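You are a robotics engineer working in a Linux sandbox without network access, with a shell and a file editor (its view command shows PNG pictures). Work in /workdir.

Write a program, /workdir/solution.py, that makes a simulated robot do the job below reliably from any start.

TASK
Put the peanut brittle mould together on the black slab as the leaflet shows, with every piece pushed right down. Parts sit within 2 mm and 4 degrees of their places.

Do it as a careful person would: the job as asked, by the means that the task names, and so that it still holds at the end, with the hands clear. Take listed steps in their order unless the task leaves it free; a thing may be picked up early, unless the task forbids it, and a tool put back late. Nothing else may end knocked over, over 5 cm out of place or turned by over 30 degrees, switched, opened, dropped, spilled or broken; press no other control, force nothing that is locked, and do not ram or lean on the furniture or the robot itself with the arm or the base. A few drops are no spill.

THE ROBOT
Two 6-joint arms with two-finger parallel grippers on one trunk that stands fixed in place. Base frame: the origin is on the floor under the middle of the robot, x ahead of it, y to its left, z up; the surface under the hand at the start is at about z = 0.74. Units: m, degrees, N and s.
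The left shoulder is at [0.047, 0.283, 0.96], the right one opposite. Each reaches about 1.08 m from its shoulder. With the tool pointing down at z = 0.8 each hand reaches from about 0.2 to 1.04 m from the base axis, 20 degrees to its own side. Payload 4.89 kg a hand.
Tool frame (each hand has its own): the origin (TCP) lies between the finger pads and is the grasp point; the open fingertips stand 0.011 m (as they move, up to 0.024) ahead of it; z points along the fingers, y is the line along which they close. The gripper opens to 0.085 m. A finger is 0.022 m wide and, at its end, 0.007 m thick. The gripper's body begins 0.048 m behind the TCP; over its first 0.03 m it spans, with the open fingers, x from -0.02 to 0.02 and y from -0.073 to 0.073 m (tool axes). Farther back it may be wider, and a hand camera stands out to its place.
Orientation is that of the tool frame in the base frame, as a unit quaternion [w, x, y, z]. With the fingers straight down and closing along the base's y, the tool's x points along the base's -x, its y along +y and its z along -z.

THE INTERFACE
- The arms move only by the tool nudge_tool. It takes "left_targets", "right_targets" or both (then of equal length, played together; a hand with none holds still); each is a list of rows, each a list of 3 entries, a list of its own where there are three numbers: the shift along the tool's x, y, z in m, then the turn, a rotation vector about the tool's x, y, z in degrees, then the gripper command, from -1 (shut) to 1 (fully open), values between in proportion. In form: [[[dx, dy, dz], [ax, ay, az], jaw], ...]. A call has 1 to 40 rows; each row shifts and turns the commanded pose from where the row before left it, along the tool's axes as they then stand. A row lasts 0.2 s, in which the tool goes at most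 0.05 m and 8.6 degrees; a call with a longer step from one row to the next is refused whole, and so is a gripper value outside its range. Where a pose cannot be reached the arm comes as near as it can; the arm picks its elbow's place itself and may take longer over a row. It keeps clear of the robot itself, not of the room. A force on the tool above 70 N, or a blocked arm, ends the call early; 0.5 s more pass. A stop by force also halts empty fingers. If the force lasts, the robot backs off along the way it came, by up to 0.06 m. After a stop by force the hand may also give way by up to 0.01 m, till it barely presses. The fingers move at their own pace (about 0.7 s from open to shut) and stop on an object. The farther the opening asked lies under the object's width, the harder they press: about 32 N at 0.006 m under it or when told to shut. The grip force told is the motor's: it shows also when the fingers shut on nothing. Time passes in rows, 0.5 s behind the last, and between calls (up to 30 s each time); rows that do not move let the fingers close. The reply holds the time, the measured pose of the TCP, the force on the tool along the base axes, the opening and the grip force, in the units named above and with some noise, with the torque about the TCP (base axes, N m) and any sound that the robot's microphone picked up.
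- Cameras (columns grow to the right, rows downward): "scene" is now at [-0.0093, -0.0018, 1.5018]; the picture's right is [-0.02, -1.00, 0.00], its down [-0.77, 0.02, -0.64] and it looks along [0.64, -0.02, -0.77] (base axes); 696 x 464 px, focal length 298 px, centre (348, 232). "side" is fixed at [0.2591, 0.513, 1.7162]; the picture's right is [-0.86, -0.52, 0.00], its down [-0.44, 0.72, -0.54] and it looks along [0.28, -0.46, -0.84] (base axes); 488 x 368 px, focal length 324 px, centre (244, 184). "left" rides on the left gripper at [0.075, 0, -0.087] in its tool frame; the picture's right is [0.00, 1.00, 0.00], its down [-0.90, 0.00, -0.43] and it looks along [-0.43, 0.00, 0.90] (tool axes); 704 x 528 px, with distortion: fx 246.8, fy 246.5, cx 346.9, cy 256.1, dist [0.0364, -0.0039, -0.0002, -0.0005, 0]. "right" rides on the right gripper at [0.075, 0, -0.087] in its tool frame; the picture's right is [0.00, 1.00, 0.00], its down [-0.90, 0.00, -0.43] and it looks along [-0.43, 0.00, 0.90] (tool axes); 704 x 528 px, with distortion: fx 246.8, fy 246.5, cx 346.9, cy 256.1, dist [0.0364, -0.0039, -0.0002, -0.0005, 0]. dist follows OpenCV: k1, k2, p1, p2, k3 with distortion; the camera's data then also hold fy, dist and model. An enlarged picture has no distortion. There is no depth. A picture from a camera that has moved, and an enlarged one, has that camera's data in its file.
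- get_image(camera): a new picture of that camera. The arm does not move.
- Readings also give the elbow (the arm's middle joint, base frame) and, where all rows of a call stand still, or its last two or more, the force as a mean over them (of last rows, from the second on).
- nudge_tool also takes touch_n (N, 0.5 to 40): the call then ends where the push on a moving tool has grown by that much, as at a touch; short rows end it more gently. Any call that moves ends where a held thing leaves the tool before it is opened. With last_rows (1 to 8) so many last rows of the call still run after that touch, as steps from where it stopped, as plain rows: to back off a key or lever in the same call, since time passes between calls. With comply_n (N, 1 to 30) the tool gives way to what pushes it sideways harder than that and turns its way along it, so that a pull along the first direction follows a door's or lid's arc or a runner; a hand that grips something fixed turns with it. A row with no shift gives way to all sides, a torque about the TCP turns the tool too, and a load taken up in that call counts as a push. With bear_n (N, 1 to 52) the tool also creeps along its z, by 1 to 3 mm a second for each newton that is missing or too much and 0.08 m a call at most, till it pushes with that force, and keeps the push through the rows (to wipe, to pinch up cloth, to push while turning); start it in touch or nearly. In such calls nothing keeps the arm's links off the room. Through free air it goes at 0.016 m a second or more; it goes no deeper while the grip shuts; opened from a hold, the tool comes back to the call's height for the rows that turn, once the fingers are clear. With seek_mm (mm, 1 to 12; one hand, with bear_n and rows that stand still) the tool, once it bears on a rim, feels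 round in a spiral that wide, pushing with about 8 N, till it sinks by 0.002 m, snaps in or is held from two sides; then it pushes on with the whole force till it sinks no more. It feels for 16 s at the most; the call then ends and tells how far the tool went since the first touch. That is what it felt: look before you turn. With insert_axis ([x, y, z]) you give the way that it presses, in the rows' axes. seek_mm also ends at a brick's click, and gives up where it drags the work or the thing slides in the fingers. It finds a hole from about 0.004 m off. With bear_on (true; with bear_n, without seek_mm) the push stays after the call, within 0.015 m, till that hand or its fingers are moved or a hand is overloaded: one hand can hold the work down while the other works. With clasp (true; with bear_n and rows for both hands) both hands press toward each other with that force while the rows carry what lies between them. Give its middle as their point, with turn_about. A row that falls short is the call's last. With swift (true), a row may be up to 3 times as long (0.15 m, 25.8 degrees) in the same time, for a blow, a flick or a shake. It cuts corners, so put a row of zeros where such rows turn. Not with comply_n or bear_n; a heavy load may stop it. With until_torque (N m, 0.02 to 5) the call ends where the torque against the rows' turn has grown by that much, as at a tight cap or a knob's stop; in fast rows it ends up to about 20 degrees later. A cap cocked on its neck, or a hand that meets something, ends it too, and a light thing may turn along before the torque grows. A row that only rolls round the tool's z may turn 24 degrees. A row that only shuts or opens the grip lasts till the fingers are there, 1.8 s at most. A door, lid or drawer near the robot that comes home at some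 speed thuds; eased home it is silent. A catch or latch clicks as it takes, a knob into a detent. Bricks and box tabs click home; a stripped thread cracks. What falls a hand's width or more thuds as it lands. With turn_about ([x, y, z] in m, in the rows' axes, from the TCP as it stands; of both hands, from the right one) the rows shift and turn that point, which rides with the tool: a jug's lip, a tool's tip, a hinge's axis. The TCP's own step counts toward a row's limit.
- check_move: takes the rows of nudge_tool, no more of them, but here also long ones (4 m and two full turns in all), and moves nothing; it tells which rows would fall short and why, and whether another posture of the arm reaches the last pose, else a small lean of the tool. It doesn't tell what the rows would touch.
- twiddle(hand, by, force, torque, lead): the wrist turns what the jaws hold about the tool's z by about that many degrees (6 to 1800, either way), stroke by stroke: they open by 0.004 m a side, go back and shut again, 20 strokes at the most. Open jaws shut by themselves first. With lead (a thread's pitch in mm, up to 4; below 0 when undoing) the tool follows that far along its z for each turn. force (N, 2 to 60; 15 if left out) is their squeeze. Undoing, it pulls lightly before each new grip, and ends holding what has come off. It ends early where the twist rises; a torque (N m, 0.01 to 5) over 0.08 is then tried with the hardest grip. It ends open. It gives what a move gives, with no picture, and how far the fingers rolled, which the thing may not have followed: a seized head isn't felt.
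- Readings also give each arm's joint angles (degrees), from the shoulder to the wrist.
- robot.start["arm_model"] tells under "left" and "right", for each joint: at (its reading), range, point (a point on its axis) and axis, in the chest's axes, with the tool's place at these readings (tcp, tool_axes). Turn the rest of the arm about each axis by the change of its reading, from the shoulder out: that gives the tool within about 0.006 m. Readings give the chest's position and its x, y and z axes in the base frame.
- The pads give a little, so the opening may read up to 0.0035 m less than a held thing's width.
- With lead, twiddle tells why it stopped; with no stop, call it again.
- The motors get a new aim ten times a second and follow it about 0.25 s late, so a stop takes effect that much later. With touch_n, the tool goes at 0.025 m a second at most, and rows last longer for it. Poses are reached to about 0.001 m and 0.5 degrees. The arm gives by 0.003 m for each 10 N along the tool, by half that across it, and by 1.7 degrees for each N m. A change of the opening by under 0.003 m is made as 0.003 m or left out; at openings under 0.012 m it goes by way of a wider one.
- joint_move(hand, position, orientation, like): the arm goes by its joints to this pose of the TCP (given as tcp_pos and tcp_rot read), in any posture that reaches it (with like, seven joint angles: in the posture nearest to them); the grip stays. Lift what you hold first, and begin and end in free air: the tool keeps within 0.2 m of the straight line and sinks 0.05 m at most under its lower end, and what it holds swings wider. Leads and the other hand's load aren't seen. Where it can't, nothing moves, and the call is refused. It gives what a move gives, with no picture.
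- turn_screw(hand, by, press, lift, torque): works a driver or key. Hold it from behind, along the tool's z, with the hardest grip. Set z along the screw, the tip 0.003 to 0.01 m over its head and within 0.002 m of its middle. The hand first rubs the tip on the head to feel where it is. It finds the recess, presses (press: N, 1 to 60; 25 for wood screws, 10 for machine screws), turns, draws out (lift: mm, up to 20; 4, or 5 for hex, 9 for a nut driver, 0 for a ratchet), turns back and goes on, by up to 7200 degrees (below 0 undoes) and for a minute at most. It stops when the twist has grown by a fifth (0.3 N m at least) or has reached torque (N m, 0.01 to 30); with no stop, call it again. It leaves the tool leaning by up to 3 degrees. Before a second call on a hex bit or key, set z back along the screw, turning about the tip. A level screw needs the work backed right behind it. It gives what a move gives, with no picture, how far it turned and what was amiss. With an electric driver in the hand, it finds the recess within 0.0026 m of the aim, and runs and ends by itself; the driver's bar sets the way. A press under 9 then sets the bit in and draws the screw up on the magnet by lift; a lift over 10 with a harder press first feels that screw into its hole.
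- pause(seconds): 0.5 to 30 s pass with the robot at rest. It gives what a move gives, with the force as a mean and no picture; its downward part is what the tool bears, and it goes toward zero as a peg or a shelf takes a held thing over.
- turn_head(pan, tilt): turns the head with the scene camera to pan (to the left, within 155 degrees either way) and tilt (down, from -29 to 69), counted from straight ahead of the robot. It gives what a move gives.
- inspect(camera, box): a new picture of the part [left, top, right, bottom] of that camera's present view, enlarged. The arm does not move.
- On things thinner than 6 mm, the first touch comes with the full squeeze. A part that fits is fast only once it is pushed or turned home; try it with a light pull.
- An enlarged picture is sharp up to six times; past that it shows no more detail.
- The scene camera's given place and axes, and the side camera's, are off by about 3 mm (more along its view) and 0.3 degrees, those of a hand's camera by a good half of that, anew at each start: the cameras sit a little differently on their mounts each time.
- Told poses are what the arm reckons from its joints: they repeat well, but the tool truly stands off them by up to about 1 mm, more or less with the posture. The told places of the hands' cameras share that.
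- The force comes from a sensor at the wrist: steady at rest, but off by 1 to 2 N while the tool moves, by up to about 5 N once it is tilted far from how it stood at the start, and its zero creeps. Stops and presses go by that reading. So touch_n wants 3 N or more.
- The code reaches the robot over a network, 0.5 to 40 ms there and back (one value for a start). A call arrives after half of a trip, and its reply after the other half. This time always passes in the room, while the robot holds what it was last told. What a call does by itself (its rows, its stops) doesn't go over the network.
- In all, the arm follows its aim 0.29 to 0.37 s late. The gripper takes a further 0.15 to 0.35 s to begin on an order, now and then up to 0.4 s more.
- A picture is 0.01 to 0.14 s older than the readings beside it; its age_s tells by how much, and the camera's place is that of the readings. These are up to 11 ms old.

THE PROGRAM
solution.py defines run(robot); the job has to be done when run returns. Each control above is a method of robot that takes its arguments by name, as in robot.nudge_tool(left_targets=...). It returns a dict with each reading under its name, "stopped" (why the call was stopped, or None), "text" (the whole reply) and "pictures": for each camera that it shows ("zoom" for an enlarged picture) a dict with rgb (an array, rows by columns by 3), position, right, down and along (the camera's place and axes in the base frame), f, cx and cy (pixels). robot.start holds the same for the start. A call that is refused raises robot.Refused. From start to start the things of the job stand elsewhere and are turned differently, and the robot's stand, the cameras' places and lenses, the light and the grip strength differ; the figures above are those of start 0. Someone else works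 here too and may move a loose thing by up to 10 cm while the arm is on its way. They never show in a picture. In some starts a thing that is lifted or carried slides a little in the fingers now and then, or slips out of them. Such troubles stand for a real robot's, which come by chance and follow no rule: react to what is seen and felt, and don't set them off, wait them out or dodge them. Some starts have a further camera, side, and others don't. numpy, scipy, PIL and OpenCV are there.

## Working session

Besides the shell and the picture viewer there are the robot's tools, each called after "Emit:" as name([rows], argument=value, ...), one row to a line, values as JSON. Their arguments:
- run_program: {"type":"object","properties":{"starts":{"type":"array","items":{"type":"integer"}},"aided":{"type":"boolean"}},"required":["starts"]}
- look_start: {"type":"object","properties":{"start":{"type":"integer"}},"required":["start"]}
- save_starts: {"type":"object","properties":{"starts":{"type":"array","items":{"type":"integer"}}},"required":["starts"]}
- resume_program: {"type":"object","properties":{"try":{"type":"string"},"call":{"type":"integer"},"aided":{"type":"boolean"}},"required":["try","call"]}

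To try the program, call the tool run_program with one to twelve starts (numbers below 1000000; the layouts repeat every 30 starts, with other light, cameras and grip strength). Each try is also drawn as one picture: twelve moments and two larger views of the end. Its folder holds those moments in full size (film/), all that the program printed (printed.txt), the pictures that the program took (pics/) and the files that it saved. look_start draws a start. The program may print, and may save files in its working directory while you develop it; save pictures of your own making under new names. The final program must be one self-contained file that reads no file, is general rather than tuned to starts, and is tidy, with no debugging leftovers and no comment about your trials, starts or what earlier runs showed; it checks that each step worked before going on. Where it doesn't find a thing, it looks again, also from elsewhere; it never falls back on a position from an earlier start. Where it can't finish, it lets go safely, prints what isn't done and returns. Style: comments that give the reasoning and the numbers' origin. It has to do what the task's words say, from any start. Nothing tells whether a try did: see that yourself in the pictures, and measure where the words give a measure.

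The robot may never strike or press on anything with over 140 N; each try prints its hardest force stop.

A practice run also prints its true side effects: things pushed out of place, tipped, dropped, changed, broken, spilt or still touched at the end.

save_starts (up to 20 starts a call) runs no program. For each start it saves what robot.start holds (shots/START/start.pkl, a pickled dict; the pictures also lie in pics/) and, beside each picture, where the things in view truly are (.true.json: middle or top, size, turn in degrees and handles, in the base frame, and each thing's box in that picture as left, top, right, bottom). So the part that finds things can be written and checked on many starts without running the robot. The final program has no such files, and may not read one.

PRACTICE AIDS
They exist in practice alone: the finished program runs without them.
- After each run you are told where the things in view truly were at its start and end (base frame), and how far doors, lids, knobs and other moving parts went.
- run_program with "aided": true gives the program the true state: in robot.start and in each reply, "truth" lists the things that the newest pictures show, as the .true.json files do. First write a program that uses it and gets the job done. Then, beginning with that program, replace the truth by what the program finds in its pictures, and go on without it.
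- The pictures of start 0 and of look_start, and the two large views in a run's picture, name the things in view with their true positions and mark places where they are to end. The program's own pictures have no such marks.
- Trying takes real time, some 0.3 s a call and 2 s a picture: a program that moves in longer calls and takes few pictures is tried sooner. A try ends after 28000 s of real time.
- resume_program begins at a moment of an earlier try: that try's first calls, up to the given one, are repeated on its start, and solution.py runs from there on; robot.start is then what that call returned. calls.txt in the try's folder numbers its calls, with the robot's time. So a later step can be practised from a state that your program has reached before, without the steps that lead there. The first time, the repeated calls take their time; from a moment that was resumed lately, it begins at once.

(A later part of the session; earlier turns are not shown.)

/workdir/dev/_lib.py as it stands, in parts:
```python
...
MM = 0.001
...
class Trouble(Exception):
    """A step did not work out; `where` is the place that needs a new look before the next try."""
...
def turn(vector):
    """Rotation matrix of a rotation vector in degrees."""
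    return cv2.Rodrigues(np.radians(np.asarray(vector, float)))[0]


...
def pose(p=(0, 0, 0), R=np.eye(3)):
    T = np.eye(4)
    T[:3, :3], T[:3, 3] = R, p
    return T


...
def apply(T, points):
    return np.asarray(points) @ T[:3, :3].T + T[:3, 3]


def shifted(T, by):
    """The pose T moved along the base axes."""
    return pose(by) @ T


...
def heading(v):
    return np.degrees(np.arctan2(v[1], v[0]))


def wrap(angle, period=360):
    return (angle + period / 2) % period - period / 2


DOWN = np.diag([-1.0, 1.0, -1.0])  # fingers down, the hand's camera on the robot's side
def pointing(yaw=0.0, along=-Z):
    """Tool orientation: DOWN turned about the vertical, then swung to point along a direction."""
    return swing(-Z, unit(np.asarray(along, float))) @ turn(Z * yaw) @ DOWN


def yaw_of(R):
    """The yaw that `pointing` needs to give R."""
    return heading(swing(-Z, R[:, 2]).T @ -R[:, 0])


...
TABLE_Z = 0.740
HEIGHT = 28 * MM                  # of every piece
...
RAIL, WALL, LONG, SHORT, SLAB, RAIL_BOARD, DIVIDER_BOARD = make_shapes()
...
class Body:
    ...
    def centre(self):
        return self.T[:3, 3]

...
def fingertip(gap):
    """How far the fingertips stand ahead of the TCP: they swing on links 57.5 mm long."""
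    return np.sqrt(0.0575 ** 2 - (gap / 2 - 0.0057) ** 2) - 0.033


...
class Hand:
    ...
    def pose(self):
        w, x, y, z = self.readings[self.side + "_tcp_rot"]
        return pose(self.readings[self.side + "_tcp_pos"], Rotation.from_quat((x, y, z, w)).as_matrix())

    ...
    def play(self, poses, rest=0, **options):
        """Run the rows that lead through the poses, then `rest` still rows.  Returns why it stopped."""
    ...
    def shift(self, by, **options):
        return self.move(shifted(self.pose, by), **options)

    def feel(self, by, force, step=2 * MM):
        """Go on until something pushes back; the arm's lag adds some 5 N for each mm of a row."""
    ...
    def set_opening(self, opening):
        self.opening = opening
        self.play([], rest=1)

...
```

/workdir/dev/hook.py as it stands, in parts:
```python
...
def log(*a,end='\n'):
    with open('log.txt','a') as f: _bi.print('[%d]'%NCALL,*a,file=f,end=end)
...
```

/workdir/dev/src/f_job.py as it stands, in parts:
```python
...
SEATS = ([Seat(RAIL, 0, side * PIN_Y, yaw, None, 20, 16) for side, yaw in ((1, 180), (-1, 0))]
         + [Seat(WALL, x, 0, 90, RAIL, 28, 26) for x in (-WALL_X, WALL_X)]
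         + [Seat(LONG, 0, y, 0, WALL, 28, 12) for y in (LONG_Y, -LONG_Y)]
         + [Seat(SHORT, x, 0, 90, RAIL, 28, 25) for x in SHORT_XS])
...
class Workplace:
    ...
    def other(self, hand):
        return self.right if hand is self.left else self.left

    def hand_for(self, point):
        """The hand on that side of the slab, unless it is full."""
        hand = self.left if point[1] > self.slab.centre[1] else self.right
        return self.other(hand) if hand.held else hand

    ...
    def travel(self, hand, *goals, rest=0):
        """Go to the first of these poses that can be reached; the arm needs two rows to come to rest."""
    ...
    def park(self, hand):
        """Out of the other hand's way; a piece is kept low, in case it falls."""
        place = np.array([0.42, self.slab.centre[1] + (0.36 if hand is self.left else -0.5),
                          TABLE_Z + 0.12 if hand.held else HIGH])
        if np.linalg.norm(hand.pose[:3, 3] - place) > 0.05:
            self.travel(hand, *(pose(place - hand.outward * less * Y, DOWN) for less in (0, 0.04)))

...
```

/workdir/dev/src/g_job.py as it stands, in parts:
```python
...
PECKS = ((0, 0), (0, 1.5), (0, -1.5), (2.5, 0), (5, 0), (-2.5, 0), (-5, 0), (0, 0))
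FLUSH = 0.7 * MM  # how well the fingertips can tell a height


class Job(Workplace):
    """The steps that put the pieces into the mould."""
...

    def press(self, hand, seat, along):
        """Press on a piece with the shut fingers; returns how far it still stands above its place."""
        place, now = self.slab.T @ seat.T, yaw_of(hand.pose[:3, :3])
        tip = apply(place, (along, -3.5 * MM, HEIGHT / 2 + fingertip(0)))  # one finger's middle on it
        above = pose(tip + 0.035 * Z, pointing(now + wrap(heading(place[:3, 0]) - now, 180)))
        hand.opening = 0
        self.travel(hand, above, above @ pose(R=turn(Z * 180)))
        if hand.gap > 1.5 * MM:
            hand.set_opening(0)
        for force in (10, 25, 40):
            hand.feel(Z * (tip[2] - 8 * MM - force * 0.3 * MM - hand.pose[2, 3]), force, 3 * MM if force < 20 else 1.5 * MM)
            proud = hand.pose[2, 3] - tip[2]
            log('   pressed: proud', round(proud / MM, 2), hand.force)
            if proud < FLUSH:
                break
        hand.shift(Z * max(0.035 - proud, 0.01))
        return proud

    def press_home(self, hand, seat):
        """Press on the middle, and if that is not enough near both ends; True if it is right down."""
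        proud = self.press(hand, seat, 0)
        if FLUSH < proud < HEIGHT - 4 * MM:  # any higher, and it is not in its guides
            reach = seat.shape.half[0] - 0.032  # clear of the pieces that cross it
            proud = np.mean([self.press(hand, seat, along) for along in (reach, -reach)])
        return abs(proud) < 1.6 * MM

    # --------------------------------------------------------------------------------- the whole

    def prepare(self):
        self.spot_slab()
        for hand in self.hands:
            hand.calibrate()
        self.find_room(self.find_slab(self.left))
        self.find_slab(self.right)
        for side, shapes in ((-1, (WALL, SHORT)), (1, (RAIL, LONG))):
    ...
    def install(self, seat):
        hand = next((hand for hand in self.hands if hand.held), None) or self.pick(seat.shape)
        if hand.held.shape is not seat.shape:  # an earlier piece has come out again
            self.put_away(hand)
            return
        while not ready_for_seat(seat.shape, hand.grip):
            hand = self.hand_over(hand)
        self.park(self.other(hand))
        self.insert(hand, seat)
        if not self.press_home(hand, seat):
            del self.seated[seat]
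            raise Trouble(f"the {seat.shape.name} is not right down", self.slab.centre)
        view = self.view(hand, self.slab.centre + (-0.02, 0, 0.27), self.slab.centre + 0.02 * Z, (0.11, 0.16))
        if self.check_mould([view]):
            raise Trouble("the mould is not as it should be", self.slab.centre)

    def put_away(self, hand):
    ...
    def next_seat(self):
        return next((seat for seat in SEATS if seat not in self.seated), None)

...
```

```bash
cd /workdir; cp -r dev/src dev/src_bak_ctx7; python3 - <<'E'
s=open('dev/src/g_job.py').read()
a=s.index("    def press(self, hand, seat, along):"); b=s.index("    # --------------------------------------------------------------------------------- the whole")
s=s[:a]+'''    # ----------------------------------------------------------------------------- pressing down

    def poise(self, hand, seat, spot, height, across=False):
        """Take the shut fingertips to a height over a spot on a piece; returns the TCP's z on its top."""
        place, now = self.slab.T @ seat.T, yaw_of(hand.pose[:3, :3])
        tip = apply(place, (*spot, HEIGHT / 2 + fingertip(0)))
        above = pose(tip + height * Z, pointing(now + wrap(heading(place[:3, int(across)]) - now, 180)))
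        hand.opening = 0
        self.travel(hand, above, above @ pose(R=turn(Z * 180)), rest=1)
        if hand.gap > 1.5 * MM:
            hand.set_opening(0)
        return tip[2]

    def press(self, hand, seat, along=0.0, start=0.035):
        """Touch a piece lightly, then press it, till that no longer moves it.

        Returns how far it stands above its place at the first and at the last light touch.
        """
        top = self.poise(hand, seat, (along, -3.5 * MM), start)  # one finger's middle on it

        def sink(force, step):
            hand.feel(Z * (top - 6 * MM - force * 0.3 * MM - hand.pose[2, 3]), force, step)
            return hand.pose[2, 3] - top

        heights = []
        for force in (25, 40, 40):
            heights.append(sink(4, MM))
            pressed = sink(force, 1.5 * MM)
            log('   pressed', SEATS.index(seat), round(heights[-1] / MM, 1), round(pressed / MM, 1), hand.force)
            hand.shift(max(heights[-1] - pressed, 0.012) * Z)
            if max(heights[-1] - pressed, pressed) < FLUSH:
                break
        return heights[0], heights[-1]

    def press_home(self, hand, seat):
        """Press on the middle, and if that is not enough near both ends; True if it is right down."""
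        _, proud = self.press(hand, seat)
        if PROUD < proud < HEIGHT - 4 * MM:  # any higher, and it is not in its guides
            reach = seat.shape.half[0] - 0.032  # clear of the pieces that cross it
            proud = np.mean([self.press(hand, seat, along)[1] for along in (reach, -reach)])
        return abs(proud) < PROUD

    def hold_flat(self, hand, rail):
        """Bear on the rail's end on this hand's side; the push stays till the hand is moved."""
        place = (self.slab.T @ rail.T)[:3, :3]
        self.poise(hand, rail, (0.12 * hand.outward * np.sign(place[1, 0]), 0), 0.012, across=True)
        unloaded, wanted = hand.force, place @ (0, 3, 45)  # 3 N outward, against the way it tips
        hand.feel(-0.02 * Z, 5, MM)
        log('   hold', SEATS.index(rail), hand.side, end=' ') or setattr(self, 'before', hand.pose)
        aside = np.zeros(3)
        for _ in range(3):  # a push makes the arm bend sideways too: some 5 N for each mm
            hand.play([shifted(hand.pose, aside)], rest=3, bear_n=wanted[2], bear_on=True)
            aside = (hand.force - unloaded - wanted) * (0.2 * MM, 0.2 * MM, 0)
            if np.linalg.norm(aside) < MM:
                break
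        log('sank', round((self.before - hand.pose)[2, 3] / MM, 1), (place.T @ (hand.force - unloaded)).round(1), _)

    def level(self, seats):
        """Press pieces down while the other hand holds first one rail flat, then the other.

        A piece sticks in a rail's groove, so pushing it down can leave that rail tipped on its
        pins, by up to 4 degrees.  With the rail held flat the piece's middle then stands 5 mm high.
        """
        for hand in self.hands:
            holder = self.other(hand)
            own = [seat for seat in seats if self.hand_for(apply(self.slab.T, seat.T[:3, 3]) - MM * Y) is hand]
            if not own:
                continue
            self.travel(hand, pose((*self.slab.centre[:2] + (0, 0.12 * hand.outward), TABLE_Z + 0.11), DOWN))
            for count, rail in enumerate(SEATS[:2] * 3):
                self.hold_flat(holder, rail)
                firsts, lasts = np.transpose([self.press(hand, seat, start=0.014) for seat in own])
                holder.shift(0.02 * Z)
                if count and max(firsts - lasts) < FLUSH and max(lasts) < PROUD:
                    break
            else:
                raise Trouble("the pieces do not stay down", self.slab.centre)

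'''+s[b:]
s=s.replace('''FLUSH = 0.7 * MM  # how well the fingertips can tell a height
''','''FLUSH = 0.8 * MM  # how well the fingertips can tell a change of height
PROUD = 1.6 * MM  # and a height itself, with the arm's own error
''')
s=s.replace('''            raise Trouble(f"the {seat.shape.name} is not right down", self.slab.centre)
        view =''','''            raise Trouble(f"the {seat.shape.name} is not right down", self.slab.centre)
        if seat.shape is WALL or not self.next_seat():
            self.level([other for other in self.seated if other.bearer is RAIL])
            self.park(self.other(hand))
        view =''')
open('dev/src/g_job.py','w').write(s)
E
cat dev/x_go.py dev/embed.py dev/build.py; grep -n "choose\|TRUE" runs/031_start0/log.txt | cut -c1-220
```

```text
def run(robot):
    job=restore(STATE,robot); job.readings.update(robot.start)
    trouble=job.assemble(); job.withdraw(); print(trouble)
"""embed.py RUN CALL -> x_state.py with STATE (job snapshot) and START (readings so far)"""
import sys,pickle,base64,os,zlib
run='/workdir/runs/'+sys.argv[1]; n=int(sys.argv[2]); rd={}
for _,_,r in pickle.load(open(run+'/calls.pkl','rb'))[:n+1]: rd={**rd,**r,'pictures':{**r['pictures'],**rd.get('pictures',{})}}
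st=pickle.load(open(run+'/snap.pkl','rb'))[n] if os.path.exists(run+'/snap.pkl') else b''
enc=lambda b:'zlib.decompress(base64.b64decode(%r))'%base64.b64encode(zlib.compress(b))
open('/workdir/dev/x_state.py','w').write('\nimport base64,zlib,pickle\nSTATE=%s\nSTART=pickle.loads(%s)\n'%(enc(st),enc(pickle.dumps(rd))))
"""build.py [extra.py]: development build; build.py final: strips the log/keep lines and the hook"""
import glob,sys,re
src=''.join(open(f).read() for f in sorted(glob.glob('/workdir/dev/src/*.py')))
if sys.argv[1:]==['final']:
    src=''.join(l for l in src.splitlines(True) if not re.match(r'\s*(log|keep)\(',l))
else:
    src+=''.join(open('/workdir/dev/'+f).read() for f in sys.argv[1:])+open('/workdir/dev/hook.py').read()
compile(src,'solution.py','exec'); open('/workdir/solution.py','w').write(src); print(len(src.splitlines()),'lines')
20:[23] choose left rail          [652.2 348.  763.3] yaw   -1.51 pitch  0.30 roll  -0.85 cost 23.5 hold [ 0.  0. 19.] [ 0.  0. -1.] 0.036
30:[44]    TRUE [0.603, 0.045] r0(-0 0 0 t0)
31:[44] choose left rail          [664.8 457.5 759.2] yaw  -18.18 pitch  2.64 roll 174.72 cost 24.6 hold [  0.   0. -19.] [0. 0. 1.] 0.036
41:[65]    TRUE [0.603, 0.045] r0(-0 0 0 t0) r1(0 1 0 t0)
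42:[65] choose right end wall      [ 636.7 -372.7  764.6] yaw   -7.90 pitch  0.30 roll  -0.43 cost 24.6 hold [ 0.  0. 19.] [ 0.  0. -1.] 0.026
52:[87]    TRUE [0.603, 0.045] r0(-0 1 0 t0) r1(0 -0 0 t0) e2(0 0 0 t0)
53:[87] choose right end wall      [ 588.  -479.5  759.8] yaw   44.45 pitch  4.73 roll   2.26 cost 25.6 hold [ 0.  0. 19.] [ 0.  0. -1.] 0.026
63:[108]    TRUE [0.603, 0.045] r0(-0 1 0 t0) r1(0 1 1 t4) e2(0 1 1 t0) e3(-0 2 0 t0)
64:[108] choose left long divider  [649.9 256.2 764. ] yaw   -1.59 pitch -0.10 roll  -0.43 cost 22.5 hold [-27.   0.  19.] [ 0.  0. -1.] 0.019
73:[125] choose left long divider  [649.  256.2 763.5] yaw  178.54 pitch -0.33 roll   2.97 cost 22.7 hold [35.  0. 19.] [ 0.  0. -1.] 0.019
82:[141] choose left long divider  [648.  255.4 763.4] yaw  178.62 pitch  0.02 roll  -0.53 cost 22.8 hold [10.  0. 19.] [ 0.  0. -1.] 0.019
102:[180]    TRUE [0.603, 0.045] r0(1 1 0 t0) r1(0 1 1 t4) e2(1 1 0 t0) e3(-0 1 0 t1) l4(1 1 0 t0)
103:[180] choose left long divider  [651.1 299.7 763.2] yaw   -1.34 pitch  0.10 roll   0.65 cost 23.0 hold [-27.   0.  19.] [ 0.  0. -1.] 0.019
113:[201]    TRUE [0.603, 0.045] r0(1 1 0 t0) r1(0 1 1 t4) e2(1 1 0 t1) e3(-0 1 0 t1) l4(1 1 0 t0) l5(0 1 0 t1)
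114:[201] choose right short divider [ 664.3 -177.7  762.9] yaw   -8.15 pitch  0.48 roll   0.35 cost 22.7 hold [ 0.  0. 19.] [ 0.  0. -1.] 0.019
131:[248]    TRUE [0.603, 0.045] r0(1 1 0 t0) r1(0 1 1 t4) e2(1 1 0 t1) e3(-0 0 0 t1) l4(1 1 0 t0) l5(0 1 0 t1) s6(-0 1 0 t0)
132:[248] choose right short divider [ 658.6 -216.   763.3] yaw   -8.01 pitch  0.22 roll   1.46 cost 23.0 hold [ 0.  0. 19.] [ 0.  0. -1.] 0.019
142:[270]    TRUE [0.603, 0.045] r0(1 1 0 t0) r1(0 1 1 t4) e2(1 1 0 t1) e3(-0 0 0 t1) l4(1 1 0 t0) l5(0 1 0 t1) s6(1 1 0 t0) s7(1 1 0 t0)
143:[270] choose right short divider [ 653.3 -255.   763.6] yaw   -7.97 pitch  0.28 roll  -0.09 cost 23.4 hold [ 0.  0. 19.] [ 0.  0. -1.] 0.019
153:[292]    TRUE [0.603, 0.045] r0(1 1 0 t0) r1(0 1 1 t4) e2(1 1 0 t1) e3(-0 0 0 t1) l4(1 1 0 t0) l5(0 1 0 t1) s6(1 1 0 t0) s7(1 1 0 t0) s8(0 1 0 t0)
154:[292] choose right short divider [ 647.9 -293.4  764. ] yaw   -8.03 pitch  0.25 roll   0.96 cost 23.8 hold [ 0.  0. 19.] [ 0.  0. -1.] 0.019
167:[324]    TRUE [0.603, 0.045] r0(1 1 0 t0) r1(0 1 1 t4) e2(1 1 0 t1) e3(-0 0 0 t0) l4(1 1 0 t0) l5(0 1 0 t1) s6(1 1 0 t0) s7(1 1 0 t0) s8(1 1 0 t0) s9(0 0 0 t0)
168:[324] choose right short divider [ 642.3 -332.2  764.3] yaw   -7.99 pitch  0.02 roll  -0.02 cost 24.2 hold [ 0.  0. 19.] [ 0.  0. -1.] 0.019
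179:[349]    TRUE [0.603, 0.045] r0(1 1 0 t0) r1(-0 1 1 t4) e2(1 1 0 t1) e3(-0 0 0 t0) l4(1 1 0 t0) l5(0 1 0 t1) s6(1 1 0 t0) s7(1 1 0 t0) s8(1 1 0 t0) s9(0 0 0 t0) s10(0 1 0 t0)
182:[357]    TRUE [0.603, 0.045] r0(1 1 0 t0) r1(0 1 1 t4) e2(1 1 0 t1) e3(-0 1 0 t0) l4(1 1 0 t0) l5(0 1 0 t1) s6(1 1 0 t0) s7(1 1 0 t0) s8(1 1 0 t0) s9(0 1 0 t0) s10(0 1 0 t0)
```

```bash
cd /workdir
python3 dev/build.py
```

```text
1754 lines
```

Emit:
run_program(starts=[2,3,4,11], aided=true)

```text
start 2: the program ran to its end; ended at 911 s after 452 calls; force stops 0; side effects: mould end a is still touched; picture: runs/036_start2/film.png
truly, at the start (base frame, m): stone slab middle [0.609, 0.121, 0.759], turned -91.0 degrees; grooved rail middle [0.626, 0.526, 0.762], turned 165.0 degrees; grooved rail middle [0.632, 0.432, 0.764], turned -175.0 degrees; long divider middle [0.636, 0.384, 0.764], turned 5.0 degrees; long divider middle [0.639, 0.34, 0.764], turned 5.0 degrees; end wall middle [0.729, -0.353, 0.745], turned -129.0 degrees; end wall middle [0.572, -0.388, 0.754], turned 136.0 degrees; short divider middle [0.628, -0.075, 0.764], turned 2.0 degrees; short divider middle [0.629, -0.114, 0.764], turned 2.0 degrees; short divider middle [0.631, -0.153, 0.764], turned 2.0 degrees; short divider middle [0.633, -0.192, 0.764], turned 2.0 degrees; short divider middle [0.634, -0.231, 0.764], turned 2.0 degrees; divider board middle [0.633, -0.195, 0.75], turned -88.0 degrees; rail board middle [0.633, 0.414, 0.75], turned -85.0 degrees
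truly, at the end (base frame, m): stone slab middle [0.439, 0.207, 0.759], turned -96.0 degrees; grooved rail middle [0.364, 0.215, 0.788], turned 83.0 degrees; grooved rail middle [0.511, 0.2, 0.774], turned -96.0 degrees; long divider middle [0.416, 0.21, 0.785], turned 83.0 degrees; long divider middle [0.458, 0.206, 0.79], turned 83.0 degrees; end wall middle [0.424, 0.101, 0.794], turned -5.0 degrees; end wall middle [0.449, 0.315, 0.776], turned 174.0 degrees; short divider middle [0.445, 0.277, 0.783], turned -6.0 degrees; short divider middle [0.442, 0.243, 0.786], turned -6.0 degrees; short divider middle [0.631, -0.152, 0.764], turned 3.0 degrees; short divider middle [0.437, 0.208, 0.789], turned -6.0 degrees; short divider middle [0.433, 0.173, 0.792], turned -6.0 degrees; divider board middle [0.633, -0.195, 0.75], turned -88.0 degrees; rail board middle [0.651, 0.613, 0.75], turned -90.0 degrees
The right hand could not withdraw: the table does not feel free where it looked so
Not done, since the table does not feel free where it looked so.  Not in the mould: end wall, end wall, short divider

start 3: the program ran to its end; ended at 198 s after 93 calls; force stops 0; side effects: none; picture: runs/036_start3/film.png
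truly, at the start (base frame, m): stone slab middle [0.744, 0.13, 0.759], turned -85.0 degrees; grooved rail middle [0.665, 0.538, 0.761], turned -25.0 degrees; grooved rail middle [0.744, 0.432, 0.764], turned -178.0 degrees; long divider middle [0.746, 0.384, 0.764], turned 2.0 degrees; long divider middle [0.747, 0.34, 0.764], turned 2.0 degrees; end wall middle [0.749, -0.354, 0.762], turned -100.0 degrees; end wall middle [0.665, -0.387, 0.754], turned 135.0 degrees; short divider middle [0.725, -0.075, 0.764], turned 0.0 degrees; short divider middle [0.725, -0.114, 0.764], turned 0.0 degrees; short divider middle [0.725, -0.153, 0.764], turned 0.0 degrees; short divider middle [0.725, -0.192, 0.764], turned 0.0 degrees; short divider middle [0.725, -0.231, 0.764], turned 0.0 degrees; rail board middle [0.745, 0.414, 0.75], turned -88.0 degrees; divider board middle [0.725, -0.195, 0.75], turned -90.0 degrees
truly, at the end (base frame, m): stone slab middle [0.744, 0.13, 0.759], turned -85.0 degrees; grooved rail middle [0.671, 0.124, 0.772], turned 95.0 degrees; grooved rail middle [0.817, 0.137, 0.772], turned -85.0 degrees; long divider middle [0.746, 0.384, 0.764], turned 2.0 degrees; long divider middle [0.747, 0.34, 0.764], turned 2.0 degrees; end wall middle [0.552, 0.083, 0.754], turned -101.0 degrees; end wall middle [0.665, -0.387, 0.754], turned 135.0 degrees; short divider middle [0.725, -0.075, 0.764], turned 0.0 degrees; short divider middle [0.725, -0.114, 0.764], turned 0.0 degrees; short divider middle [0.725, -0.153, 0.764], turned 0.0 degrees; short divider middle [0.725, -0.192, 0.764], turned 0.0 degrees; short divider middle [0.725, -0.231, 0.764], turned 0.0 degrees; napkin middle [0.506, -0.579, 0.755], its own corners [[0.532, -0.554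, 0.74], [0.576, -0.614, 0.759], [0.518, -0.71, 0.741], [0.395, -0.489, 0.741]], 38% lying open
Not done, since no way for the right arm to [0.75 0.24 0.84].  Not in the mould: end wall, end wall, long divider, long divider, short divider, short divider, short divider, short divider, short divider

start 4: the program ran to its end; ended at 532 s after 259 calls; force stops 0; side effects: mould long a is still touched; picture: runs/036_start4/film.png
truly, at the start (base frame, m): stone slab middle [0.596, -0.035, 0.759], turned -91.0 degrees; grooved rail middle [0.629, 0.438, 0.751], turned 13.0 degrees; grooved rail middle [0.597, 0.306, 0.764], turned -179.0 degrees; long divider middle [0.598, 0.258, 0.764], turned 1.0 degrees; long divider middle [0.598, 0.214, 0.764], turned 1.0 degrees; end wall middle [0.496, -0.425, 0.764], turned 4.0 degrees; end wall middle [0.551, -0.551, 0.754], turned -32.0 degrees; short divider middle [0.575, -0.226, 0.764], turned 1.0 degrees; short divider middle [0.575, -0.264, 0.764], turned 1.0 degrees; short divider middle [0.575, -0.303, 0.764], turned 1.0 degrees; short divider middle [0.575, -0.342, 0.764], turned 1.0 degrees; short divider middle [0.575, -0.381, 0.764], turned 1.0 degrees; rail board middle [0.597, 0.288, 0.75], turned -89.0 degrees; divider board middle [0.575, -0.345, 0.75], turned -89.0 degrees; leaflet middle [0.871, -0.042, 0.873], turned -90.0 degrees
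truly, at the end (base frame, m): stone slab middle [0.597, -0.035, 0.759], turned -91.0 degrees; grooved rail middle [0.357, 0.04, 0.755], turned -91.0 degrees; grooved rail middle [0.67, -0.036, 0.772], turned -91.0 degrees; long divider middle [0.409, 0.041, 0.771], turned 89.0 degrees; long divider middle [0.452, 0.039, 0.766], turned 89.0 degrees; end wall middle [0.432, 0.147, 0.755], turned -1.0 degrees; end wall middle [0.429, -0.069, 0.764], turned -1.0 degrees; short divider middle [0.575, -0.225, 0.764], turned 1.0 degrees; short divider middle [0.575, -0.264, 0.764], turned 1.0 degrees; short divider middle [0.575, -0.303, 0.764], turned 1.0 degrees; short divider middle [0.575, -0.342, 0.764], turned 1.0 degrees; short divider middle [0.575, -0.381, 0.764], turned 1.0 degrees; rail board middle [0.597, 0.288, 0.75], turned -89.0 degrees; napkin middle [0.357, -0.729, 0.755], its own corners [[0.382, -0.704, 0.74], [0.426, -0.764, 0.759], [0.369, -0.86, 0.741], [0.245, -0.639, 0.741]], 38% lying open; divider board middle [0.575, -0.345, 0.75], turned -89.0 degrees
The left hand could not withdraw: the table does not feel free where it looked so
Not done, since the table does not feel free where it looked so.  Not in the mould: long divider, short divider, short divider, short divider, short divider, short divider

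start 11: the program ran to its end; ended at 455 s after 215 calls; force stops 0; side effects: mould rail a is still touched; mould end b is still touched; picture: runs/036_start11/film.png
truly, at the start (base frame, m): stone slab middle [0.653, 0.099, 0.759], turned -90.0 degrees; grooved rail middle [0.653, 0.504, 0.76], turned -161.0 degrees; grooved rail middle [0.647, 0.396, 0.764], turned -177.0 degrees; long divider middle [0.649, 0.348, 0.764], turned 3.0 degrees; long divider middle [0.651, 0.304, 0.764], turned 3.0 degrees; end wall middle [0.747, -0.246, 0.754], turned 97.0 degrees; end wall middle [0.54, -0.417, 0.745], turned 16.0 degrees; short divider middle [0.625, -0.125, 0.764], turned 0.0 degrees; short divider middle [0.625, -0.164, 0.764], turned 0.0 degrees; short divider middle [0.625, -0.203, 0.764], turned 0.0 degrees; short divider middle [0.625, -0.242, 0.764], turned 0.0 degrees; short divider middle [0.625, -0.281, 0.764], turned 0.0 degrees; divider board middle [0.625, -0.245, 0.75], turned -90.0 degrees; rail board middle [0.648, 0.378, 0.75], turned -87.0 degrees; leaflet middle [0.922, 0.047, 0.873], turned -90.0 degrees
truly, at the end (base frame, m): stone slab middle [0.649, 0.109, 0.759], turned -92.0 degrees; grooved rail middle [0.482, 0.157, 0.765], turned 40.0 degrees; grooved rail middle [0.722, 0.107, 0.772], turned -92.0 degrees; long divider middle [0.649, 0.348, 0.764], turned 3.0 degrees; long divider middle [0.651, 0.304, 0.764], turned 3.0 degrees; end wall middle [0.652, 0.216, 0.772], turned 179.0 degrees; end wall middle [0.46, 0.149, 0.791], turned 0.0 degrees; short divider middle [0.625, -0.125, 0.764], turned 0.0 degrees; short divider middle [0.625, -0.164, 0.764], turned 0.0 degrees; short divider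 middle [0.625, -0.203, 0.764], turned 0.0 degrees; short divider middle [0.625, -0.242, 0.764], turned 0.0 degrees; short divider middle [0.625, -0.281, 0.764], turned 0.0 degrees; rail board middle [0.648, 0.378, 0.75], turned -87.0 degrees; napkin middle [0.406, -0.629, 0.755], its own corners [[0.432, -0.604, 0.74], [0.476, -0.664, 0.759], [0.418, -0.76, 0.741], [0.295, -0.539, 0.741]], 38% lying open; divider board middle [0.625, -0.245, 0.75], turned -90.0 degrees
The left hand could not withdraw: the table does not feel free where it looked so
Not done, since the end wall or its seat does not show as it should.  Not in the mould: end wall, long divider, long divider, short divider, short divider, short divider, short divider, short divider
```

```bash
cd /workdir; for d in runs/036*; do echo $d; grep -E "TROUB|Trace|Error|STOP|real" $d/log.txt | cut -c1-170; grep TRUE $d/log.txt | tail -1; done
```

```text
runs/036_start11
[90] TROUBLE the left arm did not get there: None
[95] TROUBLE the left arm did not get there: None
[155] TROUBLE the end wall is not right down
[160] TROUBLE the slab is not to be seen
[178] TROUBLE the end wall or its seat does not show as it should
[182]       STOP t 390.5 stopped in row 6 (right hand): the held thing left the tool; the commanded pose is now the measured one
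[182] TROUBLE a end wall slipped out of the fingers
[211] TROUBLE the end wall or its seat does not show as it should
[215] real 623 cpu 28 sim 455.1
[168]    TRUE [0.653, 0.099] r0(-0 1 0 t0) r1(0 1 0 t2) e2(1 1 0 t0) e3(0 4 14 t12)
runs/036_start2
[89] TROUBLE the left arm did not get there: None
[94] TROUBLE the left arm did not get there: None
[315]       STOP t 642.5 stopped in row 6 (right hand): the held thing left the tool; the commanded pose is now the measured one
[315] TROUBLE a short divider slipped out of the fingers
[373] TROUBLE the short divider is not right down
[431] TROUBLE the right arm did not get there: None
[433] TROUBLE the right arm did not get there: None
[436] TROUBLE the end wall or its seat does not show as it should
[440] TROUBLE the table does not feel free where it looked so
[444] TROUBLE the table does not feel free where it looked so
[448] TROUBLE the table does not feel free where it looked so
[452] real 1664 cpu 48 sim 910.6
[383]    TRUE [0.61, 0.121] r0(0 -1 1 t3) r1(-0 -1 0 t0) e2(1 -1 1 t0) e3(-0 -1 0 t2) l4(-0 -1 0 t1) l5(0 -1 0 t1) s6(0 -1 0 t1) s7(0 -0 0 t0) s8(0 -1 0 t1) s9(0 -1 0 t1)
runs/036_start3
[80] TROUBLE no way for the right arm to [0.75 0.24 0.84]
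[81] TROUBLE no way for the right arm to [0.75 0.24 0.84]
[82] TROUBLE no way for the right arm to [0.75 0.24 0.84]
[83] TROUBLE no way for the right arm to [0.75 0.24 0.84]
[84] TROUBLE no way for the right arm to [0.75 0.24 0.84]
[85] TROUBLE no way for the right arm to [0.75 0.24 0.84]
[86] TROUBLE no way for the right arm to [0.75 0.24 0.84]
[93] real 247 cpu 19 sim 198.1
[71]    TRUE [0.744, 0.13] r0(-0 0 0 t0) r1(-1 -0 0 t0)
runs/036_start4
[101] TROUBLE the left arm did not get there: None
[231] TROUBLE the long divider does not go in
[235] TROUBLE the table does not feel free where it looked so
[239] TROUBLE the table does not feel free where it looked so
[243] TROUBLE the table does not feel free where it looked so
[247] TROUBLE the table does not feel free where it looked so
[251] TROUBLE the table does not feel free where it looked so
[255] TROUBLE the table does not feel free where it looked so
[259] real 1041 cpu 24 sim 532.4
[196]    TRUE [0.597, -0.035] r0(-0 -0 0 t0) r1(-1 -0 0 t180) e2(0 -0 1 t1) e3(-0 1 0 t2) l4(-0 1 0 t1)
```

```bash
cd /workdir; grep -v -E "measure|shut|found|board" runs/036_start11/log.txt | cut -c1-190
```

```text
[1] camera left [0.3 0.6 0.8] [0.87 0.86]
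[2] camera right [ 1.1 -0.5  0.3] [0.72 0.88]
[5] slab slab          [653.4  98.6 749. ] yaw  -90.09 pitch  0.00 roll  -0.00 [0.91 0.59]
[7] room 0.175 0.58
[10] slab slab          [652.9  98.3 749. ] yaw  -90.26 pitch  0.00 roll  -0.00 [0.73 0.62]
[23] choose left rail          [647.  395.2 763.6] yaw    2.64 pitch  0.21 roll  -0.99 cost 23.3 hold [ 0.  0. 19.] [ 0.  0. -1.] 0.036
[33]    line up: arm [-0.28  1.63 -1.09] [ 0.04 -0.01  0.06] met 0.91
[33]       in hand [0.7  0.1  0.58] [-0.   -0.11 -0.03] [0.83 0.65]
[36]    down to 13.0 [-0.6 -0.2 -0.5] [ 0.07 -0.28] [ 0.07 -0.06 -0.33]
[37]    pushed to 1.2 [-2.7  0.9  9. ] [ 0.27 -0.38]
[42]    pressed 0 0.1 -0.0 [-0.5  0.3  3.1]
[45] mould [0.91 0.88] r(0.7 0.2|0.76)
[45]    TRUE [0.653, 0.099] r0(-0 -0 0 t0)
[45] choose left rail          [653.3 504.8 759.2] yaw   18.77 pitch -2.03 roll  -0.74 cost 24.4 hold [ 0.  0. 19.] [ 0.  0. -1.] 0.036
[55]    line up: arm [-1.22 -0.82  0.09] [-0.03  0.05 -0.01] met 0.79
[55]       in hand [ 0.07 -0.84  1.71] [ 0.    0.3  -0.09] [0.76 0.64]
[58]    down to 13.3 [ 0.7 -0.8 -1. ] [ 0.22 -0.19] [ 0.19 -0.18  0.04]
[59]    pushed to -0.2 [-2.5  1.5  9.5] [ 0.28 -0.18]
[64]    pressed 1 -0.0 -0.0 [0.4 0.2 0.1]
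[67] mould [0.9  0.85] r(0.7 0.1|0.74) r(0.9 0.0|0.81)
[67]    TRUE [0.653, 0.099] r0(-0 -0 0 t0) r1(0 -0 0 t0)
[67] choose right end wall      [ 747.1 -247.2  753.9] yaw  -82.87 pitch -0.31 roll   0.64 cost 24.1 hold [ 0.  0. 19.] [ 0.  0. -1.] 0.026
[78]    line up: arm [-0.28  0.64  0.47] [ 0.01  0.02 -0.02] met 0.67
[78]       in hand [-0.43  0.28 -0.33] [-0.   -0.07 -0.04] [0.77 0.47]
[81]    down to 24.6 [ 0.1 -0.2  4.1] [-0.14 -0.16] [0.35 0.13 0.1 ]
[82]    pushed to -1.7 [-2.6 -1.8  8.7] [-0.58  0.24]
[88]    pressed 2 -0.1 -0.1 [ 0.3 -0.1  1.8]
[90] TROUBLE the left arm did not get there: None
[94] choose right end wall      [ 539.5 -417.6  745.6] yaw   15.57 pitch -0.31 roll  89.79 cost 31.0 hold [-46.  21.   0.] [ 0. -1.  0.] 0.044
[95] TROUBLE the left arm did not get there: None
[97] choose right end wall      [ 539.5 -417.6  745.6] yaw   15.57 pitch -0.31 roll  89.79 cost 31.0 hold [-46.  21.   0.] [ 0. -1.  0.] 0.044
[105] hand over right [0. 1. 0.] -0.045 yaws -180 0
[118]    line up: arm [0.36 0.71 0.29] [ 0.04 -0.1   0.  ] met 0.78
[118]       in hand [-3.76  0.23  0.44] [-0.   -0.19 -0.03] [0.7  0.48]
[122]    down to 25.2 [3.2 0.  0.6] [0.46 0.23] [-0.07 -0.33  0.32]
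[123]    pushed to 5.1 [-0.5  2.1 17.9] [-0.28 -0.68]
[128]    pressed 3 24.5 23.6 [-0.8 -0.1  0.4]
[131]    pressed 3 23.5 16.0 [-2.3  0.7  3.5]
[134]    pressed 3 16.2 16.1 [0.3 0.2 3.8]
[138]    pressed 3 24.0 23.9 [0.3 0.5 2.1]
[141]    pressed 3 23.9 23.7 [-0.1 -0.1  3.3]
[144]    pressed 3 24.0 23.8 [-0.9 -0.1  4.7]
[148]    pressed 3 8.2 8.1 [0.9 0.5 1.4]
[151]    pressed 3 8.2 8.0 [ 0.8 -0.6  3.5]
[154]    pressed 3 8.1 8.0 [-0.9 -0.4  2.9]
[155] TROUBLE the end wall is not right down
[160] slab slab          [653.5 140.4 749. ] yaw  -90.22 pitch  0.00 roll  -0.00 [0.64 0.22]
[160] TROUBLE the slab is not to be seen
[162] slab slab          [653.3  98.8 749. ] yaw  -90.19 pitch  0.00 roll  -0.00 [0.72 0.62]
[168] mould [0.81 0.77] r(0.9 0.4|0.62) r(0.4 -0.0|0.51) e(0.4 0.3|0.62)
[168]    TRUE [0.653, 0.099] r0(-0 1 0 t0) r1(0 1 0 t2) e2(1 1 0 t0) e3(0 4 14 t12)
[168] choose right end wall      [656.1 -10.2 786.7] yaw   -0.61 pitch 12.37 roll  -0.39 cost 1.6 hold [ 0.  0. 19.] [ 0.  0. -1.] 0.026
[178]    line up: arm [-2.54 -2.53  3.09] [-0.04  0.02  0.  ] met 0.18
[178]       in hand [-1.67  0.45 -0.08] [-0.   -0.15 -0.  ] [0.36 0.34]
[178] TROUBLE the end wall or its seat does not show as it should
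[182] TROUBLE a end wall slipped out of the fingers
[190] choose right end wall      [472.   41.6 746. ] yaw  179.55 pitch -0.06 roll -90.07 cost 27.6 hold [ 46. -21.   0.] [0. 1. 0.] 0.044
[198] hand over right [-0. -1. -0.] 0.046 yaws -180 0
[211]    line up: arm [-2.61 -0.1  -1.89] [ 0.03  0.14 -0.06] met 0.07
[211]       in hand [-0.78 -0.15 -0.83] [-0.    0.06 -0.1 ] [0.76 0.55]
[211] TROUBLE the end wall or its seat does not show as it should
[215] real 623 cpu 28 sim 455.1
```

View /workdir/runs/036_start11/film.png

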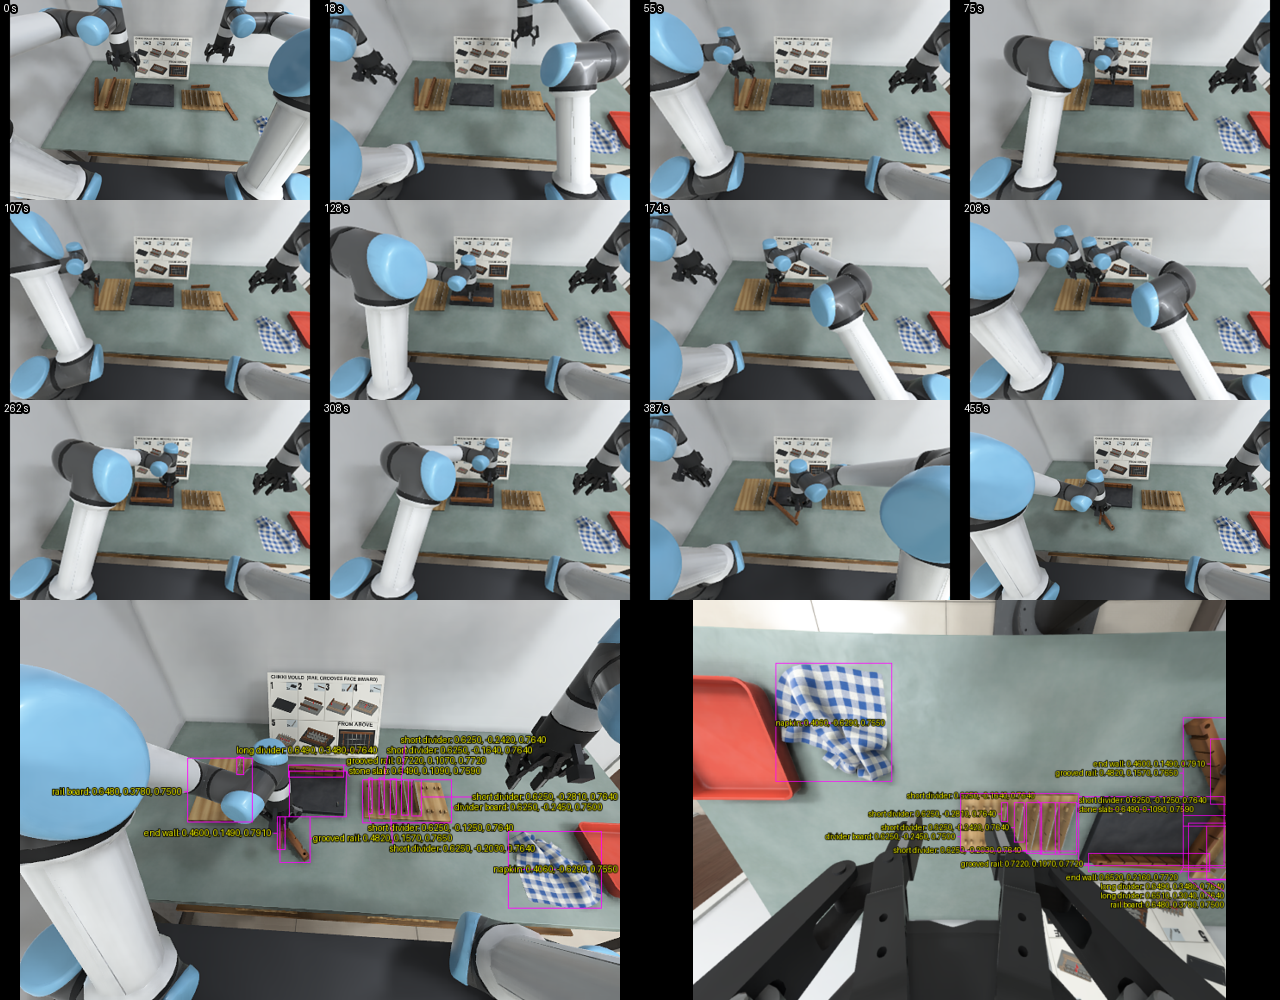

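```bash
cd /workdir; grep -v -E "measure|shut|found|board|camera" runs/036_start4/log.txt | cut -c1-170 | sed -n '4,200p'
```

```text
[23] choose left rail          [598.5 304.9 762.8] yaw    0.97 pitch  0.25 roll  -0.58 cost 23.8 hold [ 0.  0. 19.] [ 0.  0. -1.] 0.036
[33]    line up: arm [-0.76  1.31 -2.29] [ 0.01 -0.03 -0.02] met 0.92
[33]       in hand [-1.24 -0.38  0.48] [ 0.   -0.04 -0.14] [0.83 0.64]
[36]    down to 12.8 [-0.4 -0.3 -0.7] [-0.04 -0.14] [ 0.05 -0.    0.13]
[37]    pushed to 1.1 [-3.5  1.8 11.8] [0.38 0.06]
[43]    pressed 0 -0.8 -0.8 [-0.1  0.   0.9]
[46] mould [0.89 0.86] r(0.7 0.1|0.73)
[46]    TRUE [0.596, -0.035] r0(-0 1 0 t0)
[46] choose left rail          [631.3 437.4 749.2] yaw   13.17 pitch  0.03 roll  90.41 cost 30.1 hold [-46.  19.   0.] [ 0. -1.  0.] 0.044
[54] hand over left [0. 1. 0.] -0.046 yaws 0 0
[67]    line up: arm [-0.19 -0.99 -0.1 ] [-0.03  0.01  0.03] met 0.82
[67]       in hand [-0.72  0.64  0.05] [-0.    0.01 -0.05] [0.78 0.59]
[70]    down to 13.1 [-0.5  0.9  0.2] [-0.35 -0.14] [ 0.24  0.13 -0.1 ]
[71]    pushed to -1.3 [-2.7 -0.8  6.7] [-0.28 -0.34]
[76]    pressed 1 -0.7 -0.7 [0.  0.4 1.7]
[79] mould [0.86 0.85] r(0.6 0.2|0.74) r(0.7 0.0|0.79)
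[79]    TRUE [0.596, -0.035] r0(-0 1 0 t0) r1(0 -0 0 t180)
[79] choose right end wall      [ 496.9 -426.   763.7] yaw    4.05 pitch  0.25 roll   0.16 cost 24.4 hold [ 0.  0. 19.] [ 0.  0. -1.] 0.026
[89]    line up: arm [ 0.04 -0.6  -0.49] [-0.02 -0.04  0.01] met 0.78
[89]       in hand [-0.24  0.14  0.3 ] [-0.   -0.02 -0.03] [0.77 0.55]
[93]    down to 24.9 [0.4 0.2 0.2] [ 0.38 -0.17] [-0.37 -0.31  0.38]
[94]    pushed to -1.3 [-0.5  0.   6.7] [ 0.35 -0.16]
[99]    pressed 2 -0.7 -0.8 [-0.9  0.5  2. ]
[101] TROUBLE the left arm did not get there: None
[105] choose right end wall      [ 552.  -551.9  754.2] yaw  -31.97 pitch -0.23 roll  -0.38 cost 25.6 hold [ 0.  0. 19.] [ 0.  0. -1.] 0.026
[116]    line up: arm [ 0.28 -0.03 -0.71] [-0.06  0.09  0.01] met 0.73
[116]       in hand [-0.27  0.19  0.64] [-0.    0.19 -0.04] [0.77 0.62]
[119]    down to 24.9 [-0.7  1.2  3.6] [ 0.58 -0.22] [-0.52 -0.39 -0.23]
[120]    pushed to -0.8 [-0.7 -0.6 10.8] [0.27 0.41]
[125]    pressed 3 -0.8 -0.9 [1.1 0.4 1.9]
[129]    hold 0 right [131] sank 0.1 [-1.9  6.2 44.7] 1
[134]    pressed 2 -0.6 -0.7 [ 0.6 -0.3  2.3]
[138]    hold 1 right [141] sank 0.6 [-0.3  0.7 45.1] 2
[144]    pressed 2 -0.3 -0.5 [-0.4 -0.3  2.5]
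[149]    hold 0 left [151] sank 0.2 [ 1.4  6.  46.2] 1
[154]    pressed 3 -0.4 -0.6 [0.7 0.5 3.3]
[158]    hold 1 left [161] sank 0.2 [-2.3  0.2 44.2] 2
[164]    pressed 3 -0.7 -0.8 [-0.6  0.3  3.8]
[169] mould [0.86 0.86] r(0.5 0.2|0.72) r(0.9 0.0|0.80) e(0.7 0.2|0.77) e(0.9 0.2|0.72)
[169] choose left long divider  [600.3 213.3 764. ] yaw    0.96 pitch -0.02 roll  -0.44 cost 22.9 hold [-27.   0.  19.] [ 0.  0. -1.] 0.019
[180]    line up: arm [-0.79  0.04 -1.18] [ 0.12 -0.11  0.01] met 0.71
[180]       in hand [-0.18  0.22 -1.79] [ 0.    0.12 -0.04] [0.81 0.41]
[183]    down to 10.1 [ 0.3 -0.9  3. ] [ 0.68 -0.3 ] [-0.02 -0.25 -0.05]
[184]    pushed to -0.3 [-2.4 -1.2  9.9] [ 1.12 -0.19]
[189]    pressed 4 0.1 -0.8 [-0.7  0.7  3.4]
[193]    pressed 4 -0.7 -0.8 [0.2 0.1 1.3]
[196] mould [0.86 0.84] r(0.5 0.1|0.70) r(0.5 0.1|0.79) e(0.6 0.1|0.76) e(0.8 0.1|0.56) l(1.0 0.1|0.62)
[196]    TRUE [0.597, -0.035] r0(-0 -0 0 t0) r1(-1 -0 0 t180) e2(0 -0 1 t1) e3(-0 1 0 t2) l4(-0 1 0 t1)
[196] choose left long divider  [599.4 257.1 763.6] yaw    1.00 pitch  0.18 roll  -0.69 cost 23.3 hold [-27.   0.  19.] [ 0.  0. -1.] 0.019
[206]    line up: arm [-1.33 -0.63 -1.22] [ 0.08 -0.19  0.09] met 0.68
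[206]       in hand [0.99 0.31 0.18] [-0.   -0.01  0.06] [0.81 0.39]
[209]    down to 19.6 [ 0.5 -0.7 -1.3] [-0.1  0. ] [ 0.05 -0.11 -0.27]
[212]    down to 18.5 [ 1.2 -0.4 -1.9] [0.11 0.7 ] [-0.19  0.13 -0.19]
[215]    down to 18.5 [-1.  -0.5 -0.7] [ 0.1 -0.1] [-0.27  0.22 -0.19]
[217]    hemmed in (2.5, 0) [ 0.2  -0.31]
[218]    down to 18.3 [-0.7 -0.4 -0.6] [-0.  -0.2] [-0.27  0.22 -0.19]
[220]    hemmed in (5, 0) [ 0.19 -0.4 ]
[221]    down to 17.8 [-0.2 -0.6 -1.4] [ 0.2 -0.2] [-0.27  0.05 -0.19]
[225]    down to 17.5 [-0.7 -0.3 -0.1] [-0.3  -0.19] [-0.27  0.22 -0.11]
[227]    hemmed in (-5, 0) [-1.   -0.28]
[228]    down to 18.0 [ 0.  -0.5 -0.4] [-0.7  -0.18] [-0.19  0.3  -0.11]
[231]    down to 17.3 [ 0.2 -0.4 -1.3] [-0.21 -0.29] [-0.19  0.3  -0.11]
[231] TROUBLE the long divider does not go in
[235] TROUBLE the table does not feel free where it looked so
[239] TROUBLE the table does not feel free where it looked so
[243] TROUBLE the table does not feel free where it looked so
[247] TROUBLE the table does not feel free where it looked so
[251] TROUBLE the table does not feel free where it looked so
[255] TROUBLE the table does not feel free where it looked so
[259] real 1041 cpu 24 sim 532.4
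```

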